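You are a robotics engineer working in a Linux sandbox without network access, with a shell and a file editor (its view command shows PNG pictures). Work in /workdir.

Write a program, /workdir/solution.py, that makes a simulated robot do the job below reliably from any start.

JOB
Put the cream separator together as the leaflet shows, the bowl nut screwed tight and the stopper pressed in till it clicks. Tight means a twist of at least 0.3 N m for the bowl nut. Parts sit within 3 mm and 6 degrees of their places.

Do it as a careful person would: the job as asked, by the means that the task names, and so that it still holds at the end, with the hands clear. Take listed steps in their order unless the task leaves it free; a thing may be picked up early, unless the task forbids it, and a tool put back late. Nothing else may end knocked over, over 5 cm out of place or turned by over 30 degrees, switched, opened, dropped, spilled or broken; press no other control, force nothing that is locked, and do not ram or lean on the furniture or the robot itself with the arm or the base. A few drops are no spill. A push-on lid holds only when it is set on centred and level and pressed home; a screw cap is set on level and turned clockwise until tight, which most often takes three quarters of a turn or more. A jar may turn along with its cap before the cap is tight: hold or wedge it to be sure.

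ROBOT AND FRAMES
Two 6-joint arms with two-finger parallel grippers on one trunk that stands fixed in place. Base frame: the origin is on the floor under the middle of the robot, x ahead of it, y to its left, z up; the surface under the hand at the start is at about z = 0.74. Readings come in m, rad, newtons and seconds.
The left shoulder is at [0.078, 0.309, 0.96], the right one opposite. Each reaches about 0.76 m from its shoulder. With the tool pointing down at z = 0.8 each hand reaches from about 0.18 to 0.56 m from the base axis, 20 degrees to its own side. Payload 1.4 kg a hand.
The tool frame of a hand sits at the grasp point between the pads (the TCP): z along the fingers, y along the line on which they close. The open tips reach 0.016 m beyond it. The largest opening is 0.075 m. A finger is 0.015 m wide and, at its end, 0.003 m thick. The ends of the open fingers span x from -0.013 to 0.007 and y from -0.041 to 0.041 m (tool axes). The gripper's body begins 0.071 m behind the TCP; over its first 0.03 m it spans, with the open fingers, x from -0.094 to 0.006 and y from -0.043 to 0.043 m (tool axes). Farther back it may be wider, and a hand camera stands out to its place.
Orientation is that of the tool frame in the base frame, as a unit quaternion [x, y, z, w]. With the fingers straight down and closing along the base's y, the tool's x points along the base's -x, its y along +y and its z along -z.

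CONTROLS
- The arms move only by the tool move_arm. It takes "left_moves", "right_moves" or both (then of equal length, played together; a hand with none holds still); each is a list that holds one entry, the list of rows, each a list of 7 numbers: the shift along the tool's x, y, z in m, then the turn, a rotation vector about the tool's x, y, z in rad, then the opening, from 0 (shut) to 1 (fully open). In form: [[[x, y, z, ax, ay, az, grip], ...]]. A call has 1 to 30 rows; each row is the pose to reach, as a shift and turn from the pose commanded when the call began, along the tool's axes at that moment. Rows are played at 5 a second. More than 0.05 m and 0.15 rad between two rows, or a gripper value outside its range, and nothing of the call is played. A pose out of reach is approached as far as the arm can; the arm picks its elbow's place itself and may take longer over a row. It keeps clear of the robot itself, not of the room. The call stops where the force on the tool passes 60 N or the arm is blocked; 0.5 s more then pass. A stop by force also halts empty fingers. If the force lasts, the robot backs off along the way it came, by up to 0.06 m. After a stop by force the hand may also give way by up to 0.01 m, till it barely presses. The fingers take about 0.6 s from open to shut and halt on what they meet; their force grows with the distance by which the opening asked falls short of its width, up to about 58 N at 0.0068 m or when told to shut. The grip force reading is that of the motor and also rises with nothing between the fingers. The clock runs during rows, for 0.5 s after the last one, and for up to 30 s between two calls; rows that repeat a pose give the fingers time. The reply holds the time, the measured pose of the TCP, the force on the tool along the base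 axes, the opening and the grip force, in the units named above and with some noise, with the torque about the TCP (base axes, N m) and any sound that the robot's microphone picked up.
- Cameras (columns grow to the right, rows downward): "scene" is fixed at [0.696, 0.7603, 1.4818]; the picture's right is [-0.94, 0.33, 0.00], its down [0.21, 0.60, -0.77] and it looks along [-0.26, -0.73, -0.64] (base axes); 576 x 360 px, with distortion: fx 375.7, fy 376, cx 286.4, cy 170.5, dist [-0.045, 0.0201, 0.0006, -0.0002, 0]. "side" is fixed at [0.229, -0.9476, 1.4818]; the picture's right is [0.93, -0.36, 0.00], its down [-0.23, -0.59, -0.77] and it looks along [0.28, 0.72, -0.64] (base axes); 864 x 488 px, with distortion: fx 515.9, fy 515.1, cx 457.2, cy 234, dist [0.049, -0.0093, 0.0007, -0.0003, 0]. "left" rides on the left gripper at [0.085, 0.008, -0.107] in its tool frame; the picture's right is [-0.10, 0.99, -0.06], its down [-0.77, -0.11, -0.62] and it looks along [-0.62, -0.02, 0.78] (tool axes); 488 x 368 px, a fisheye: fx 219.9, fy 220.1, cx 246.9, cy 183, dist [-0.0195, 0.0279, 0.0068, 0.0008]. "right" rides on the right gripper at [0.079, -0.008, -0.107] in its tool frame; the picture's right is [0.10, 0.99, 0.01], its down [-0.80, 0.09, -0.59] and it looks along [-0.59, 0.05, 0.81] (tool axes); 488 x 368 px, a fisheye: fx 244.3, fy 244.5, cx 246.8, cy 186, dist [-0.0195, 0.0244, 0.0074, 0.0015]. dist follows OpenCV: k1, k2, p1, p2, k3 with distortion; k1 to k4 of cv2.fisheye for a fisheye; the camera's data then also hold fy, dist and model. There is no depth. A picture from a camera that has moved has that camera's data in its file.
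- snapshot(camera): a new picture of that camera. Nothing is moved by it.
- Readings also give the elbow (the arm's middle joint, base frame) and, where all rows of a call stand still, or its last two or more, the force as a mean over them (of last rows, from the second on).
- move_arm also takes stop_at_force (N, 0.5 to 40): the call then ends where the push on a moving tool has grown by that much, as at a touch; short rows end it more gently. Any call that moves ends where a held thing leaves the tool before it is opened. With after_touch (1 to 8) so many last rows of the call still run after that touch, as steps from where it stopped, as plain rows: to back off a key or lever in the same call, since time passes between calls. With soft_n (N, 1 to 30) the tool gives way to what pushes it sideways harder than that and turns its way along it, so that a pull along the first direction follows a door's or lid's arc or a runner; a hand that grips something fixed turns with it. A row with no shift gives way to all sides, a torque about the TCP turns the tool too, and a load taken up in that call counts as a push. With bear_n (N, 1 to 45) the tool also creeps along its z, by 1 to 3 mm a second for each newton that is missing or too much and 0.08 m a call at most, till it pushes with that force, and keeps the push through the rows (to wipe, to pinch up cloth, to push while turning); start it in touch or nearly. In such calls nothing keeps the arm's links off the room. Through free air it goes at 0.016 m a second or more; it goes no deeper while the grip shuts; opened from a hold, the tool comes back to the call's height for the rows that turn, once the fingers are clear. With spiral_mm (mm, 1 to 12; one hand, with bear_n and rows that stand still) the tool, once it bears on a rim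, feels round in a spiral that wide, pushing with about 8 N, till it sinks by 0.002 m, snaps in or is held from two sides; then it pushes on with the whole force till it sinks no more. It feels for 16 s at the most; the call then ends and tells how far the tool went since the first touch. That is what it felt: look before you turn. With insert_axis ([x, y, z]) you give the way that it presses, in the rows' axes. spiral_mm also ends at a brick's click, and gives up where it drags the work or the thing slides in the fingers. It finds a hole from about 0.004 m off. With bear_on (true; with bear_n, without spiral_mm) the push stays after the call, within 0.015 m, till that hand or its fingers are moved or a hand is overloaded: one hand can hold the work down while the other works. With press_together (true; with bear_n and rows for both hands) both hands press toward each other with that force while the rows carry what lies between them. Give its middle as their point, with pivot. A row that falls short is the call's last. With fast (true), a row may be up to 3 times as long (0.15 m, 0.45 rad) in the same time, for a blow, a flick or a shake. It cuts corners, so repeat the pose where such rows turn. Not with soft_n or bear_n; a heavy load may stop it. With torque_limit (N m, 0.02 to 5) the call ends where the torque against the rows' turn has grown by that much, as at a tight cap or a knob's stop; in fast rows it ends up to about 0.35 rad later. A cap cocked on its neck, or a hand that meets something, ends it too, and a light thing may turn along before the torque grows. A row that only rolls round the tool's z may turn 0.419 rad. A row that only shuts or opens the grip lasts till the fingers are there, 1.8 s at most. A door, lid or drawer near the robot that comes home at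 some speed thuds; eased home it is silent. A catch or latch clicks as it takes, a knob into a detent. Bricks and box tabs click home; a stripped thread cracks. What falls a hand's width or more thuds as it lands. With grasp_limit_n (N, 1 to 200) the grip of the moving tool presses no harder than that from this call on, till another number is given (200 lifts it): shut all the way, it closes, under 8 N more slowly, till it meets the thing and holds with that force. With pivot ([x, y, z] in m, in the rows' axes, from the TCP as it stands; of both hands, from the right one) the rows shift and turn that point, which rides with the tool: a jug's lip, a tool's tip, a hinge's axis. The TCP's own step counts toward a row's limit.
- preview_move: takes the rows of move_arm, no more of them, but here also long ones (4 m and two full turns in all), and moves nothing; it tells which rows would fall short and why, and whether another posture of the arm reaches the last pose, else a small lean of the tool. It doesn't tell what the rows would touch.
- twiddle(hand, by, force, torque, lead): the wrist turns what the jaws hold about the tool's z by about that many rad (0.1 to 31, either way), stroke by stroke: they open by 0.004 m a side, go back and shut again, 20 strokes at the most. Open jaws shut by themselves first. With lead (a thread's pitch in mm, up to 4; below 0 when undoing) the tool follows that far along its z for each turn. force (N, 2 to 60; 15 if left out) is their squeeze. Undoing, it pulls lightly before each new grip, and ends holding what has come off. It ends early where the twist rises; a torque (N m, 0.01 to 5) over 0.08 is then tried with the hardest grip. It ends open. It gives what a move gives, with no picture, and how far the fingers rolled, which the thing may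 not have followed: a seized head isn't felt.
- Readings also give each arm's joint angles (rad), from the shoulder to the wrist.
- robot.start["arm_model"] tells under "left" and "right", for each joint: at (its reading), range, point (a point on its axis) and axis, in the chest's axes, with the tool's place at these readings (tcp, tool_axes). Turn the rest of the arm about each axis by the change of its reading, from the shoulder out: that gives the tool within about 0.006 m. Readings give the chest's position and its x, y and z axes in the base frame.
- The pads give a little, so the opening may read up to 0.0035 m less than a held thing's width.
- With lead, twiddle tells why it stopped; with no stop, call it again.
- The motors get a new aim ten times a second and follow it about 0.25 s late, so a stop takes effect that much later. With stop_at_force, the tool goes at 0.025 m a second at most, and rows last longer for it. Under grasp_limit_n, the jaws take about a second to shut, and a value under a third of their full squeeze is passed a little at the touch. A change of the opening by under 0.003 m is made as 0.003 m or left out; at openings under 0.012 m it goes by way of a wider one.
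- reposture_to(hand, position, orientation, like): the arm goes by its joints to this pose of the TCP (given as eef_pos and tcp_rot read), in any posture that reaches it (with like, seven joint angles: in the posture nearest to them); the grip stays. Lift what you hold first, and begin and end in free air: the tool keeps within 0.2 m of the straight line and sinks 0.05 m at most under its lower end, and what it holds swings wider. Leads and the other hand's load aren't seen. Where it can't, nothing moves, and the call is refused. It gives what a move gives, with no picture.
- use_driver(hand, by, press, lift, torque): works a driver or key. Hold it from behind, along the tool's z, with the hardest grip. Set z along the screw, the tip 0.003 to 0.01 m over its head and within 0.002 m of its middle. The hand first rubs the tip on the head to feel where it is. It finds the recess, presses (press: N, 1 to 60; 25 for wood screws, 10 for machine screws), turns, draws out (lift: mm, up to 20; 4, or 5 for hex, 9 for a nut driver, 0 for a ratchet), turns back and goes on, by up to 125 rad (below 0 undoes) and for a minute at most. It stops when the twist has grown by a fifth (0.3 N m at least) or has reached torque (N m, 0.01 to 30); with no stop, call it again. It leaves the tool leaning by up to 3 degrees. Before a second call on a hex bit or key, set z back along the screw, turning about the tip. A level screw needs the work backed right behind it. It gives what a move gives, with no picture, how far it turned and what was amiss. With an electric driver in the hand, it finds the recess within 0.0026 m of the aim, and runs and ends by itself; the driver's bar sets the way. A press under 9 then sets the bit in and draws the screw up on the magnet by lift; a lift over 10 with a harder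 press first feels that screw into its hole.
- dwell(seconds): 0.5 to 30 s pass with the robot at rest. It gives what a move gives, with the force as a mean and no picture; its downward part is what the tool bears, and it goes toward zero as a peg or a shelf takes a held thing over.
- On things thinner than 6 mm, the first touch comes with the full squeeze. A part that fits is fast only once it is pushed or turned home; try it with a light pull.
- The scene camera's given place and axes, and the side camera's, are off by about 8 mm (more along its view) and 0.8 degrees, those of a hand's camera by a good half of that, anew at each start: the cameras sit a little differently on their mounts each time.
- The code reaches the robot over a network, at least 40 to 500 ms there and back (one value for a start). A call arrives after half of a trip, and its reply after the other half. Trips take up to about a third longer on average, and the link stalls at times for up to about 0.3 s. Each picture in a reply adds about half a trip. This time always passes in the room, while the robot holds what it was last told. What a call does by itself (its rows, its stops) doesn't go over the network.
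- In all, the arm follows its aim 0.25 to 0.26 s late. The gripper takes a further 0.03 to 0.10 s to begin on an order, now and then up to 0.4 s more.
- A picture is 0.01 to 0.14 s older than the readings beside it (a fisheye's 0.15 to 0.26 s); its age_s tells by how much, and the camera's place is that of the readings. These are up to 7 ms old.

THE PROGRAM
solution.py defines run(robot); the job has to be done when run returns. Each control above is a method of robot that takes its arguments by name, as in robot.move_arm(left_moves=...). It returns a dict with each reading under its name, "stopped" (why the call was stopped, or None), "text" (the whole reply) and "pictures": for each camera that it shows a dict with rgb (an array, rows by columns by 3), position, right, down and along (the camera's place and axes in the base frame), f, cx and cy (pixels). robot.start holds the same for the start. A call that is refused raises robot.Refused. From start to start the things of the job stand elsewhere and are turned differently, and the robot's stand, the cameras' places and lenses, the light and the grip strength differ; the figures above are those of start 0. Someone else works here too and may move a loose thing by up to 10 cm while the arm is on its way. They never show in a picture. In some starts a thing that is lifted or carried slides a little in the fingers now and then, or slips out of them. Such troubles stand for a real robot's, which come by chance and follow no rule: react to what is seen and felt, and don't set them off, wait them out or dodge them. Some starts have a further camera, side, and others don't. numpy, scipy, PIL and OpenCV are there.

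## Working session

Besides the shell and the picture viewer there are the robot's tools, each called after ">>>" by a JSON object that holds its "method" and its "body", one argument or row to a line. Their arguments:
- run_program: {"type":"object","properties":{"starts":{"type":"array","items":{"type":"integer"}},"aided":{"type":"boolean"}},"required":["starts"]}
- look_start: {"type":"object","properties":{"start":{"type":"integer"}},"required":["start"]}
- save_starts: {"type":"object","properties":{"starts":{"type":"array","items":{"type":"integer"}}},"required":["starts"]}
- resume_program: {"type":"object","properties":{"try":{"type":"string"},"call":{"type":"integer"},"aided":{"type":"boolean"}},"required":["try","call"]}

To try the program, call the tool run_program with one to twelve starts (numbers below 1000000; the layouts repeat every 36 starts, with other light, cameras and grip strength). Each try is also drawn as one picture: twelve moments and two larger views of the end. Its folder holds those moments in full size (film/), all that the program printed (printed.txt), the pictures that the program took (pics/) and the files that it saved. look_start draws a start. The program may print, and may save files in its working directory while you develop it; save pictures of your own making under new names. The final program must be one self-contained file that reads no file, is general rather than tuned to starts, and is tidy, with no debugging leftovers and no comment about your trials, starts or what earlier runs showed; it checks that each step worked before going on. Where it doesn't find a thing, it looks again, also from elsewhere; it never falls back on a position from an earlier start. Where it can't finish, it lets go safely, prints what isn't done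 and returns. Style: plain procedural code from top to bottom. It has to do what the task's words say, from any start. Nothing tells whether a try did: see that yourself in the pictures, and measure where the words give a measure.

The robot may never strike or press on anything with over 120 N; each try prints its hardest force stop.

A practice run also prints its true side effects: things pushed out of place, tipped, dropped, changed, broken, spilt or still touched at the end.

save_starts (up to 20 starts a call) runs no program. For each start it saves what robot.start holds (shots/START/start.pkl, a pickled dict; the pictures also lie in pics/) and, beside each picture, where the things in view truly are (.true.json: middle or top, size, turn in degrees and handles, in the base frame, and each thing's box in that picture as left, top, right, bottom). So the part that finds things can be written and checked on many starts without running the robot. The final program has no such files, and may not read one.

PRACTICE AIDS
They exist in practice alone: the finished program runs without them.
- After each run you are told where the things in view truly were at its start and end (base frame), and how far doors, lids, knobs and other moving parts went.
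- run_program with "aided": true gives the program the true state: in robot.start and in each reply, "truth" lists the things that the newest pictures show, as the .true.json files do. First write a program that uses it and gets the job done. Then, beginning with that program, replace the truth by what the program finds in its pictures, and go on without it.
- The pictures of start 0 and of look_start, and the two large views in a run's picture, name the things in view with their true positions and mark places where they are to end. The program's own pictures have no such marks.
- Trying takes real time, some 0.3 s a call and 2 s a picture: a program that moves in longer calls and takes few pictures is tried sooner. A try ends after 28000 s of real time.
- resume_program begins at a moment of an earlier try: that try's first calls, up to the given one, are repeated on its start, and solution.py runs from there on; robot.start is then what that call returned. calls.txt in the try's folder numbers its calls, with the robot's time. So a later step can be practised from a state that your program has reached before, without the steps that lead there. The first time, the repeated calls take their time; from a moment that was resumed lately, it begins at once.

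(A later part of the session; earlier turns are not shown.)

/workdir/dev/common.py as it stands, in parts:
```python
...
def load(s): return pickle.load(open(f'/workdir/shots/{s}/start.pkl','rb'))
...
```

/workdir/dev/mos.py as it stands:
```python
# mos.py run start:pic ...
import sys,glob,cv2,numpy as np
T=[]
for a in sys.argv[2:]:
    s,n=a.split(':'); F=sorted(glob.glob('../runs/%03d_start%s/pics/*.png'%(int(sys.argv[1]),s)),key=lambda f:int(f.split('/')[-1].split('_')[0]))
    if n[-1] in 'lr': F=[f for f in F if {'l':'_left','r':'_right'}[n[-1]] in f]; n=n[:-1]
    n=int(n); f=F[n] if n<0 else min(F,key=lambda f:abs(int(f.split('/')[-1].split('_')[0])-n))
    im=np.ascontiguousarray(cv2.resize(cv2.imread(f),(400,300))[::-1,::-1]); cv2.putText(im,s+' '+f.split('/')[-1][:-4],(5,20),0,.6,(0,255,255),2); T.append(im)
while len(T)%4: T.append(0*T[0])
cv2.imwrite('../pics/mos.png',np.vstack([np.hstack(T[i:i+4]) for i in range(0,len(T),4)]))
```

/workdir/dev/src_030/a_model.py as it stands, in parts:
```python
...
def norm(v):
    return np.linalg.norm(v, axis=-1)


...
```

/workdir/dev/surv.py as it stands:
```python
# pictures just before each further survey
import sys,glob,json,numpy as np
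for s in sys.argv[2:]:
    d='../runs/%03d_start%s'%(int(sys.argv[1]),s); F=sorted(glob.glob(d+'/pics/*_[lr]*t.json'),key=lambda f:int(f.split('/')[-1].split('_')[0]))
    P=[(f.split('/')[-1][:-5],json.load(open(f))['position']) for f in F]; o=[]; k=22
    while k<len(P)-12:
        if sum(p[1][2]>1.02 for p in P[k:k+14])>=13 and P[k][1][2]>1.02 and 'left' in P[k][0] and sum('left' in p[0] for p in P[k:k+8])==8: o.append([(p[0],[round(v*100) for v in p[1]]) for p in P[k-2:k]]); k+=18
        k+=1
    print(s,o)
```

View /workdir/pics/both.png

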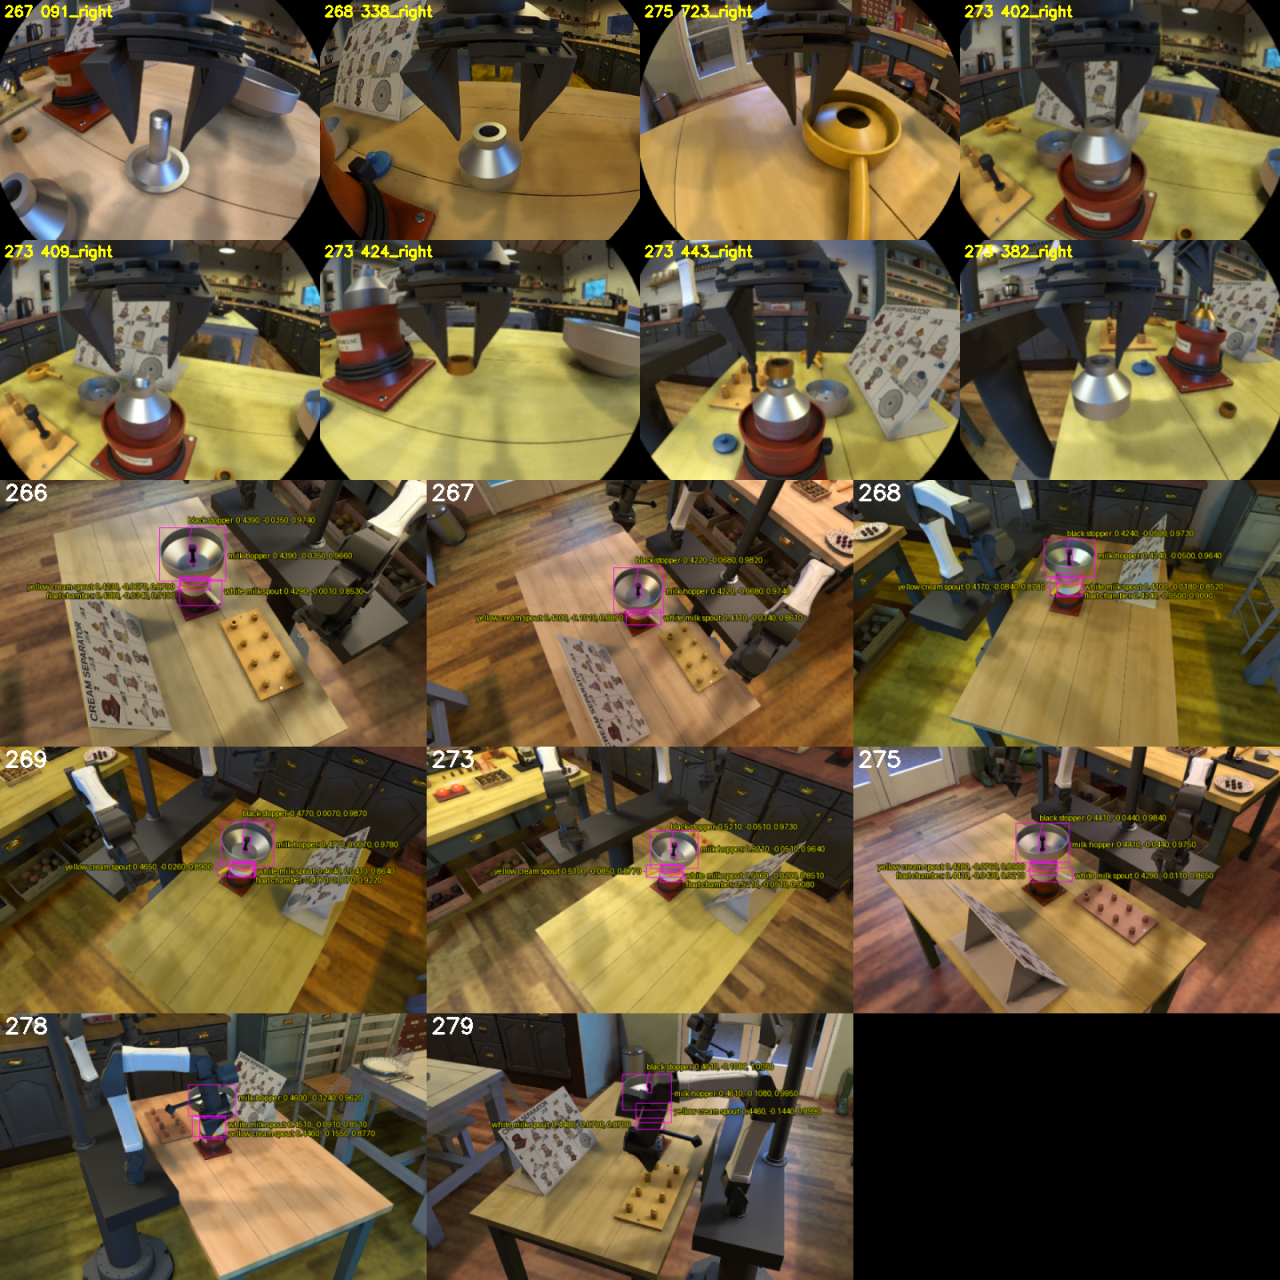

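```bash
cd /workdir; cmp solution.py dev/final_033.py && echo unchanged; grep -nE "open\(|pickle|truth|import " solution.py; grep -n "#" solution.py | cut -c1-130
```

```text
unchanged
7:import itertools
9:import cv2
10:import numpy as np
11:from scipy.spatial import ConvexHull
12:from scipy.spatial.transform import Rotation
22:# ---------------------------------------------------------------- geometry
111:# ---------------------------------------------------------------- shapes of the things and of the robot
195:# ---------------------------------------------------------------- what is known: the filter's state
198:ARM_SIGMA = np.r_[np.array([0.6, 0.6, 1.2, 3.5, 1.5, 2.5]) * DEG,  # joint offsets
199:                  np.full(4, 0.3 * DEG), 0.001,                    # sag, play in the first joint
200:                  0.012, 0.004, 0.008, 0.01, 0.02, 0.003,          # the shoulder's seat
201:                  np.full(3, 0.003),                               # the hand's length
202:                  0.004, 0.004, 0.005, np.full(3, 0.007),          # the camera's seat
203:                  np.full(3, 0.0006), np.full(3, 0.002)]           # wobble, which changes with the posture
326:# ---------------------------------------------------------------- seeing
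559:# ---------------------------------------------------------------- moving
842:# ---------------------------------------------------------------- finding things
1212:# ---------------------------------------------------------------- choosing grips and views
1214:# Ways to hold each part: offset from its axis, height of the fingertips, width there, and room left for the approach.
1223:# Where each part sits: the part that centres it, the height of its foot over that one's foot, the height over
1224:# its seat at which it meets its guide, and for a spout the turn of its pipe against the base.
1489:# ---------------------------------------------------------------- picking and placing
1723:# ---------------------------------------------------------------- turning and pressing
1917:# ---------------------------------------------------------------- the job
```

>>> {"method": "run_program", "body": {
  "starts": [36018,36019,36020,36025,36028,36030,36031,36032]
}}

```text
start 36018: the program ran to its end; ended at 1474 s after 773 calls; force stops 0; side effects: none; picture: runs/035_start36018/film.png
truly, at the start (base frame, m): bowl spindle middle [0.471, -0.088, 0.772], turned -54.0 degrees; cone disc middle [0.358, 0.456, 0.773], turned -96.0 degrees; cone disc middle [0.349, 0.37, 0.773], turned -96.0 degrees; cone disc middle [0.34, 0.284, 0.773], turned -96.0 degrees; cone disc middle [0.331, 0.198, 0.773], turned -96.0 degrees; cone disc middle [0.449, 0.447, 0.773], turned -96.0 degrees; cone disc middle [0.44, 0.361, 0.773], turned -96.0 degrees; brass top disc middle [0.431, 0.274, 0.78], turned -96.0 degrees; bowl hood middle [0.339, -0.007, 0.764], turned 108.0 degrees; white milk spout middle [0.324, -0.298, 0.762], turned 76.0 degrees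; yellow cream spout middle [0.567, 0.506, 0.752], turned 99.0 degrees; float chamber middle [0.587, 0.296, 0.761], turned -73.0 degrees; blue float middle [0.587, -0.07, 0.749], turned 77.0 degrees; milk hopper middle [0.564, -0.388, 0.78], turned 63.0 degrees; bowl nut middle [0.33, 0.07, 0.742], turned -172.0 degrees; black stopper middle [0.422, 0.188, 0.806], turned -96.0 degrees
truly, at the end (base frame, m): bowl spindle middle [0.481, 0.036, 0.878], turned -14.0 degrees; cone disc middle [0.48, 0.037, 0.864], turned -171.0 degrees; cone disc middle [0.481, 0.037, 0.867], turned -81.0 degrees; cone disc middle [0.481, 0.036, 0.87], turned -61.0 degrees; cone disc middle [0.481, 0.037, 0.873], turned -40.0 degrees; cone disc middle [0.481, 0.036, 0.857], turned -177.0 degrees; cone disc middle [0.481, 0.037, 0.861], turned -171.0 degrees; brass top disc middle [0.481, 0.037, 0.884], turned -125.0 degrees; white milk spout middle [0.471, 0.073, 0.868], turned 106.0 degrees; yellow cream spout middle [0.463, 0.001, 0.897], turned -117.0 degrees; float chamber middle [0.479, 0.036, 0.932], turned -134.0 degrees; blue float middle [0.481, 0.035, 0.94], turned 85.0 degrees; milk hopper middle [0.479, 0.035, 0.994], turned 113.0 degrees; bowl nut middle [0.481, 0.036, 0.911], turned 142.0 degrees; black stopper middle [0.479, 0.035, 1.003], turned -74.0 degrees
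A step failed: the left arm was stopped in row 10 (left hand): the arm was blocked.
The separator is put together.

start 36019: the program ran to its end; ended at 1395 s after 814 calls; force stops 0; side effects: none; picture: runs/035_start36019/film.png
truly, at the start (base frame, m): bowl spindle middle [0.377, -0.034, 0.764], turned -12.0 degrees; cone disc middle [0.395, 0.398, 0.765], turned -94.0 degrees; cone disc middle [0.389, 0.32, 0.765], turned -94.0 degrees; cone disc middle [0.383, 0.242, 0.765], turned -94.0 degrees; cone disc middle [0.378, 0.164, 0.765], turned -94.0 degrees; cone disc middle [0.476, 0.392, 0.765], turned -94.0 degrees; cone disc middle [0.471, 0.314, 0.765], turned -94.0 degrees; brass top disc middle [0.465, 0.236, 0.771], turned -94.0 degrees; bowl hood middle [0.622, -0.061, 0.757], turned 64.0 degrees; white milk spout middle [0.604, 0.411, 0.755], turned 109.0 degrees; yellow cream spout middle [0.42, -0.25, 0.746], turned 85.0 degrees; float chamber middle [0.613, 0.115, 0.754], turned 122.0 degrees; blue float middle [0.375, 0.063, 0.743], turned -96.0 degrees; milk hopper middle [0.628, -0.333, 0.771], turned -11.0 degrees; bowl nut middle [0.642, 0.002, 0.737], turned 163.0 degrees; black stopper middle [0.459, 0.158, 0.795], turned -94.0 degrees
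truly, at the end (base frame, m): bowl spindle middle [0.527, -0.005, 0.86], turned -10.0 degrees; cone disc middle [0.527, -0.004, 0.849], turned 160.0 degrees; cone disc middle [0.527, -0.004, 0.852], turned -80.0 degrees; cone disc middle [0.526, -0.005, 0.855], turned -158.0 degrees; cone disc middle [0.526, -0.005, 0.841], turned 176.0 degrees; cone disc middle [0.526, -0.005, 0.844], turned -94.0 degrees; brass top disc middle [0.526, -0.005, 0.865], turned -128.0 degrees; bowl hood middle [0.526, -0.005, 0.857], turned 31.0 degrees; white milk spout middle [0.518, 0.029, 0.85], turned 107.0 degrees; yellow cream spout middle [0.514, -0.038, 0.876], turned -113.0 degrees; float chamber middle [0.526, -0.006, 0.908], turned 109.0 degrees; blue float middle [0.526, -0.006, 0.915], turned -84.0 degrees; milk hopper middle [0.525, -0.007, 0.964], turned 22.0 degrees; bowl nut middle [0.527, -0.005, 0.889], turned 30.0 degrees; black stopper middle [0.525, -0.007, 0.972], turned -106.0 degrees
The separator is put together.

start 36020: the program ran to its end; ended at 1367 s after 809 calls; force stops 0; side effects: none; picture: runs/035_start36020/film.png
truly, at the start (base frame, m): bowl spindle middle [0.299, 0.017, 0.776], turned 62.0 degrees; cone disc middle [0.297, 0.388, 0.777], turned -90.0 degrees; cone disc middle [0.297, 0.306, 0.777], turned -90.0 degrees; cone disc middle [0.296, 0.224, 0.777], turned -90.0 degrees; cone disc middle [0.296, 0.142, 0.777], turned -90.0 degrees; cone disc middle [0.383, 0.387, 0.777], turned -90.0 degrees; cone disc middle [0.383, 0.305, 0.777], turned -90.0 degrees; brass top disc middle [0.382, 0.223, 0.783], turned -90.0 degrees; bowl hood middle [0.524, -0.155, 0.769], turned 155.0 degrees; white milk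 spout middle [0.287, -0.307, 0.766], turned 101.0 degrees; yellow cream spout middle [0.545, 0.334, 0.757], turned 117.0 degrees; float chamber middle [0.561, 0.11, 0.765], turned -67.0 degrees; blue float middle [0.427, -0.169, 0.754], turned 132.0 degrees; milk hopper middle [0.511, -0.352, 0.783], turned -62.0 degrees; bowl nut middle [0.62, -0.052, 0.748], turned 75.0 degrees; black stopper middle [0.382, 0.142, 0.808], turned -90.0 degrees
truly, at the end (base frame, m): bowl spindle middle [0.458, -0.011, 0.877], turned 82.0 degrees; cone disc middle [0.458, -0.011, 0.863], turned 108.0 degrees; cone disc middle [0.458, -0.011, 0.866], turned -50.0 degrees; cone disc middle [0.458, -0.011, 0.869], turned 155.0 degrees; cone disc middle [0.458, -0.011, 0.872], turned -25.0 degrees; cone disc middle [0.458, -0.011, 0.857], turned -170.0 degrees; cone disc middle [0.458, -0.011, 0.86], turned -177.0 degrees; brass top disc middle [0.458, -0.011, 0.882], turned -74.0 degrees; bowl hood middle [0.458, -0.01, 0.874], turned 172.0 degrees; white milk spout middle [0.443, 0.022, 0.866], turned 112.0 degrees; yellow cream spout middle [0.445, -0.046, 0.894], turned -110.0 degrees; float chamber middle [0.459, -0.011, 0.927], turned -68.0 degrees; blue float middle [0.459, -0.01, 0.935], turned 110.0 degrees; milk hopper middle [0.458, -0.012, 0.986], turned -25.0 degrees; bowl nut middle [0.458, -0.011, 0.907], turned -55.0 degrees; black stopper middle [0.458, -0.012, 0.995], turned -53.0 degrees
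The separator is put together.

start 36025: the program ran to its end; ended at 1626 s after 781 calls; force stops 0; side effects: none; picture: runs/035_start36025/film.png
truly, at the start (base frame, m): bowl spindle middle [0.447, -0.126, 0.767], turned 173.0 degrees; cone disc middle [0.323, 0.424, 0.767], turned -91.0 degrees; cone disc middle [0.321, 0.342, 0.767], turned -91.0 degrees; cone disc middle [0.32, 0.261, 0.767], turned -91.0 degrees; cone disc middle [0.318, 0.18, 0.767], turned -91.0 degrees; cone disc middle [0.408, 0.422, 0.767], turned -91.0 degrees; cone disc middle [0.407, 0.341, 0.767], turned -91.0 degrees; brass top disc middle [0.405, 0.259, 0.774], turned -91.0 degrees; bowl hood middle [0.579, -0.185, 0.759], turned -108.0 degrees; white milk spout middle [0.59, 0.374, 0.757], turned 75.0 degrees; yellow cream spout middle [0.328, -0.243, 0.747], turned 69.0 degrees; float chamber middle [0.522, 0.21, 0.755], turned 73.0 degrees; blue float middle [0.646, -0.079, 0.744], turned 106.0 degrees; milk hopper middle [0.633, -0.38, 0.773], turned 90.0 degrees; bowl nut middle [0.335, 0.104, 0.738], turned -102.0 degrees; black stopper middle [0.403, 0.178, 0.799], turned -91.0 degrees
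truly, at the end (base frame, m): bowl spindle middle [0.477, 0.023, 0.866], turned 171.0 degrees; cone disc middle [0.477, 0.023, 0.853], turned 135.0 degrees; cone disc middle [0.477, 0.024, 0.856], turned 134.0 degrees; cone disc middle [0.477, 0.023, 0.859], turned 152.0 degrees; cone disc middle [0.477, 0.024, 0.862], turned -180.0 degrees; cone disc middle [0.477, 0.024, 0.847], turned -170.0 degrees; cone disc middle [0.477, 0.023, 0.85], turned -169.0 degrees; brass top disc middle [0.477, 0.024, 0.871], turned -118.0 degrees; bowl hood middle [0.478, 0.024, 0.864], turned -83.0 degrees; white milk spout middle [0.466, 0.058, 0.856], turned 108.0 degrees; yellow cream spout middle [0.464, -0.011, 0.884], turned -111.0 degrees; float chamber middle [0.478, 0.025, 0.916], turned 72.0 degrees; blue float middle [0.478, 0.026, 0.924], turned 120.0 degrees; milk hopper middle [0.478, 0.024, 0.975], turned 135.0 degrees; bowl nut middle [0.477, 0.023, 0.897], turned 140.0 degrees; black stopper middle [0.478, 0.024, 0.984], turned -70.0 degrees
The separator is put together.

start 36028: the program ran to its end; ended at 1755 s after 998 calls; force stops 0; side effects: none; picture: runs/035_start36028/film.png
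truly, at the start (base frame, m): bowl spindle middle [0.437, -0.215, 0.769], turned -88.0 degrees; cone disc middle [0.254, 0.409, 0.77], turned -85.0 degrees; cone disc middle [0.261, 0.332, 0.77], turned -85.0 degrees; cone disc middle [0.268, 0.255, 0.77], turned -85.0 degrees; cone disc middle [0.275, 0.177, 0.77], turned -85.0 degrees; cone disc middle [0.335, 0.417, 0.77], turned -85.0 degrees; cone disc middle [0.342, 0.339, 0.77], turned -85.0 degrees; brass top disc middle [0.349, 0.262, 0.776], turned -85.0 degrees; bowl hood middle [0.553, 0.012, 0.762], turned 10.0 degrees; white milk spout middle [0.472, 0.472, 0.76], turned 121.0 degrees; yellow cream spout middle [0.481, -0.382, 0.751], turned 107.0 degrees; float chamber middle [0.552, 0.234, 0.759], turned -178.0 degrees; blue float middle [0.369, -0.115, 0.748], turned -43.0 degrees; milk hopper middle [0.676, -0.186, 0.776], turned -178.0 degrees; bowl nut middle [0.318, -0.158, 0.742], turned -53.0 degrees; black stopper middle [0.357, 0.185, 0.8], turned -85.0 degrees
truly, at the end (base frame, m): bowl spindle middle [0.45, 0.034, 0.864], turned -93.0 degrees; cone disc middle [0.45, 0.034, 0.86], turned -48.0 degrees; cone disc middle [0.45, 0.034, 0.857], turned 0.0 degrees; cone disc middle [0.45, 0.035, 0.854], turned -115.0 degrees; cone disc middle [0.45, 0.034, 0.851], turned 87.0 degrees; cone disc middle [0.45, 0.034, 0.848], turned 177.0 degrees; cone disc middle [0.45, 0.034, 0.845], turned -71.0 degrees; brass top disc middle [0.45, 0.034, 0.869], turned -115.0 degrees; bowl hood middle [0.45, 0.034, 0.862], turned 66.0 degrees; white milk spout middle [0.436, 0.065, 0.855], turned 115.0 degrees; yellow cream spout middle [0.441, 0.0, 0.881], turned -104.0 degrees; float chamber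 middle [0.45, 0.035, 0.912], turned 158.0 degrees; blue float middle [0.451, 0.035, 0.92], turned -60.0 degrees; milk hopper middle [0.45, 0.035, 0.968], turned -145.0 degrees; bowl nut middle [0.45, 0.034, 0.893], turned 4.0 degrees; black stopper middle [0.45, 0.035, 0.976], turned -45.0 degrees
A step failed: the spindle is not where it was.
A step failed: the left arm was stopped in row 8 (left hand): the held thing left the tool.
A step failed: the hood is not where it was.
A step failed: a pose is out of reach.
The separator is put together.

start 36030: the program ran to its end; ended at 1607 s after 957 calls; force stops 0; side effects: none; picture: runs/035_start36030/film.png
truly, at the start (base frame, m): bowl spindle middle [0.399, 0.037, 0.775], turned -113.0 degrees; cone disc middle [0.312, 0.454, 0.776], turned -86.0 degrees; cone disc middle [0.317, 0.378, 0.776], turned -86.0 degrees; cone disc middle [0.322, 0.301, 0.776], turned -86.0 degrees; cone disc middle [0.327, 0.225, 0.776], turned -86.0 degrees; cone disc middle [0.393, 0.459, 0.776], turned -86.0 degrees; cone disc middle [0.397, 0.383, 0.776], turned -86.0 degrees; brass top disc middle [0.402, 0.306, 0.782], turned -86.0 degrees; bowl hood middle [0.537, -0.048, 0.768], turned 19.0 degrees; white milk spout middle [0.381, -0.35, 0.765], turned -85.0 degrees; yellow cream spout middle [0.559, 0.494, 0.757], turned -63.0 degrees; float chamber middle [0.524, 0.233, 0.765], turned -75.0 degrees; blue float middle [0.319, -0.053, 0.754], turned 87.0 degrees; milk hopper middle [0.594, -0.259, 0.781], turned 100.0 degrees; bowl nut middle [0.353, 0.094, 0.748], turned -31.0 degrees; black stopper middle [0.407, 0.23, 0.805], turned -86.0 degrees
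truly, at the end (base frame, m): bowl spindle middle [0.497, 0.075, 0.869], turned -95.0 degrees; cone disc middle [0.497, 0.075, 0.865], turned 148.0 degrees; cone disc middle [0.497, 0.075, 0.862], turned 132.0 degrees; cone disc middle [0.497, 0.075, 0.859], turned 162.0 degrees; cone disc middle [0.497, 0.075, 0.856], turned 178.0 degrees; cone disc middle [0.496, 0.075, 0.853], turned -144.0 degrees; cone disc middle [0.496, 0.075, 0.85], turned -166.0 degrees; brass top disc middle [0.497, 0.075, 0.874], turned -122.0 degrees; white milk spout middle [0.483, 0.106, 0.859], turned 113.0 degrees; yellow cream spout middle [0.486, 0.042, 0.885], turned -107.0 degrees; float chamber middle [0.497, 0.076, 0.916], turned -89.0 degrees; blue float middle [0.496, 0.077, 0.924], turned 113.0 degrees; milk hopper middle [0.498, 0.075, 0.971], turned 134.0 degrees; bowl nut middle [0.497, 0.075, 0.898], turned -69.0 degrees; black stopper middle [0.498, 0.075, 0.98], turned -61.0 degrees
A step failed: the left arm was stopped in row 6 (left hand): the held thing left the tool.
A step failed: the right arm was stopped in row 4 (right hand): the held thing left the tool.
The separator is put together.

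start 36031: the program ran to its end; ended at 1319 s after 714 calls; force stops 0; side effects: none; picture: runs/035_start36031/film.png
truly, at the start (base frame, m): bowl spindle middle [0.37, -0.258, 0.765], turned 173.0 degrees; cone disc middle [0.368, 0.236, 0.766], turned -96.0 degrees; cone disc middle [0.36, 0.16, 0.766], turned -96.0 degrees; cone disc middle [0.352, 0.085, 0.766], turned -96.0 degrees; cone disc middle [0.345, 0.009, 0.766], turned -96.0 degrees; cone disc middle [0.447, 0.228, 0.766], turned -96.0 degrees; cone disc middle [0.44, 0.152, 0.766], turned -96.0 degrees; brass top disc middle [0.432, 0.076, 0.772], turned -96.0 degrees; bowl hood middle [0.636, -0.269, 0.758], turned -44.0 degrees; white milk spout middle [0.268, -0.537, 0.756], turned 158.0 degrees; yellow cream spout middle [0.649, 0.318, 0.747], turned 42.0 degrees; float chamber middle [0.565, -0.04, 0.755], turned 63.0 degrees; blue float middle [0.383, -0.105, 0.744], turned -22.0 degrees; milk hopper middle [0.49, -0.577, 0.771], turned 115.0 degrees; bowl nut middle [0.403, -0.378, 0.738], turned -26.0 degrees; black stopper middle [0.424, 0.001, 0.795], turned -96.0 degrees
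truly, at the end (base frame, m): bowl spindle middle [0.488, -0.167, 0.858], turned 166.0 degrees; cone disc middle [0.488, -0.167, 0.845], turned -81.0 degrees; cone disc middle [0.487, -0.167, 0.848], turned -132.0 degrees; cone disc middle [0.487, -0.168, 0.851], turned -136.0 degrees; cone disc middle [0.487, -0.168, 0.854], turned -98.0 degrees; cone disc middle [0.487, -0.167, 0.84], turned -111.0 degrees; cone disc middle [0.487, -0.167, 0.842], turned -133.0 degrees; brass top disc middle [0.487, -0.168, 0.863], turned -131.0 degrees; bowl hood middle [0.487, -0.167, 0.856], turned -36.0 degrees; white milk spout middle [0.478, -0.133, 0.849], turned 104.0 degrees; yellow cream spout middle [0.473, -0.199, 0.874], turned -115.0 degrees; float chamber middle [0.488, -0.167, 0.905], turned 60.0 degrees; blue float middle [0.488, -0.166, 0.912], turned -43.0 degrees; milk hopper middle [0.488, -0.165, 0.959], turned 169.0 degrees; bowl nut middle [0.488, -0.167, 0.887], turned 92.0 degrees; black stopper middle [0.488, -0.165, 0.968], turned -117.0 degrees
The separator is put together.

start 36032: the program ran to its end; ended at 1681 s after 869 calls; force stops 0; side effects: none; picture: runs/035_start36032/film.png
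truly, at the start (base frame, m): bowl spindle middle [0.661, -0.052, 0.763], turned 160.0 degrees; cone disc middle [0.263, 0.324, 0.763], turned -85.0 degrees; cone disc middle [0.27, 0.25, 0.763], turned -85.0 degrees; cone disc middle [0.276, 0.176, 0.763], turned -85.0 degrees; cone disc middle [0.283, 0.102, 0.763], turned -85.0 degrees; cone disc middle [0.341, 0.331, 0.763], turned -85.0 degrees; cone disc middle [0.347, 0.257, 0.763], turned -85.0 degrees; brass top disc middle [0.354, 0.183, 0.769], turned -85.0 degrees; bowl hood middle [0.416, -0.181, 0.756], turned 74.0 degrees; white milk spout middle [0.417, -0.425, 0.753], turned -138.0 degrees; yellow cream spout middle [0.506, 0.373, 0.745], turned 154.0 degrees; float chamber middle [0.496, 0.139, 0.752], turned -109.0 degrees; blue float middle [0.586, -0.109, 0.742], turned -158.0 degrees; milk hopper middle [0.643, -0.36, 0.769], turned -178.0 degrees; bowl nut middle [0.324, -0.116, 0.737], turned 135.0 degrees; black stopper middle [0.36, 0.109, 0.792], turned -85.0 degrees
truly, at the end (base frame, m): bowl spindle middle [0.455, -0.047, 0.853], turned 177.0 degrees; cone disc middle [0.455, -0.048, 0.849], turned -139.0 degrees; cone disc middle [0.455, -0.047, 0.846], turned -134.0 degrees; cone disc middle [0.455, -0.047, 0.844], turned -127.0 degrees; cone disc middle [0.455, -0.047, 0.841], turned 151.0 degrees; cone disc middle [0.455, -0.047, 0.838], turned -82.0 degrees; cone disc middle [0.455, -0.047, 0.835], turned 149.0 degrees; brass top disc middle [0.455, -0.048, 0.858], turned -62.0 degrees; white milk spout middle [0.441, -0.016, 0.844], turned 117.0 degrees; yellow cream spout middle [0.446, -0.08, 0.869], turned -105.0 degrees; float chamber middle [0.455, -0.048, 0.899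], turned -128.0 degrees; blue float middle [0.455, -0.048, 0.906], turned -145.0 degrees; milk hopper middle [0.454, -0.048, 0.952], turned -172.0 degrees; black stopper middle [0.454, -0.048, 0.96], turned -42.0 degrees
A step failed: the right arm was stopped in row 6 (right hand): the held thing left the tool.
The separator is put together.
```

```bash
cd /workdir/dev; python surv.py 35 36028 36030 36032; python - <<'E'
import glob,json,numpy as np
for s in (36018,36030,36032):
    F=sorted(glob.glob('../runs/035_start%d/pics/*_[lr]*t.json'%s),key=lambda f:int(f.split('/')[-1].split('_')[0]))
    P=[(f.split('/')[-1][:-5],np.array(json.load(open(f))['position'])) for f in F]
    k=[i for i in range(2,len(P)) if np.linalg.norm(P[i][1]-P[i-1][1])<.008 and np.linalg.norm(P[i][1]-P[i-2][1])<.012]
    print(s,'screwing',P[k[0]][0],'to',P[k[-1]][0],'then',[p[0] for p in P[k[-1]+1:k[-1]+8]])
E
```

```text
36028 [[('082_right', [25, -29, 108]), ('086_right', [32, -25, 88])], [('422_left', [46, 9, 86]), ('430_left', [46, 9, 89])], [('501_right', [24, -30, 107]), ('504_right', [43, -12, 88])]]
36030 [[('083_left', [28, 7, 89]), ('086_left', [28, 7, 85])], [('441_right', [42, -12, 83]), ('445_right', [42, -12, 86])]]
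36032 [[('706_right', [51, -35, 83]), ('709_right', [51, -35, 80])]]
36018 screwing 413_left to 482_left then ['497_left', '498_right', '501_right', '506_right', '510_right', '514_right', '520_left']
36030 screwing 597_left to 690_left then ['711_left', '712_right', '715_right', '719_right', '724_right', '730_right', '736_left']
36032 screwing 443_right to 534_right then ['548_right', '549_left', '552_right', '557_right', '562_right', '565_right', '570_left']
```

```bash
cd /workdir/dev; python mos.py 35 36018:497l 36030:711l 36032:548r 36028:430l 36030:86l 36030:445r 36032:709r 36019:-1l; python -c "
import cv2; a=cv2.imread('/workdir/pics/mos.png'); cv2.imwrite('/workdir/pics/mos.png',cv2.resize(a,(1280,480),interpolation=cv2.INTER_AREA))"; cmp ../solution.py final_033.py && echo unchanged
```

```text
unchanged
```

View /workdir/pics/mos.png

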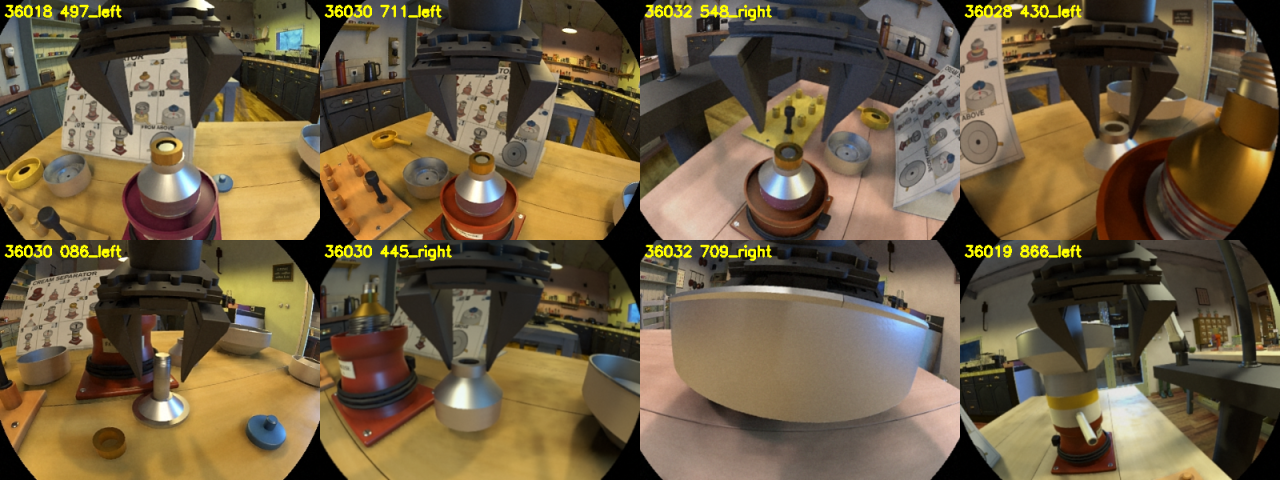

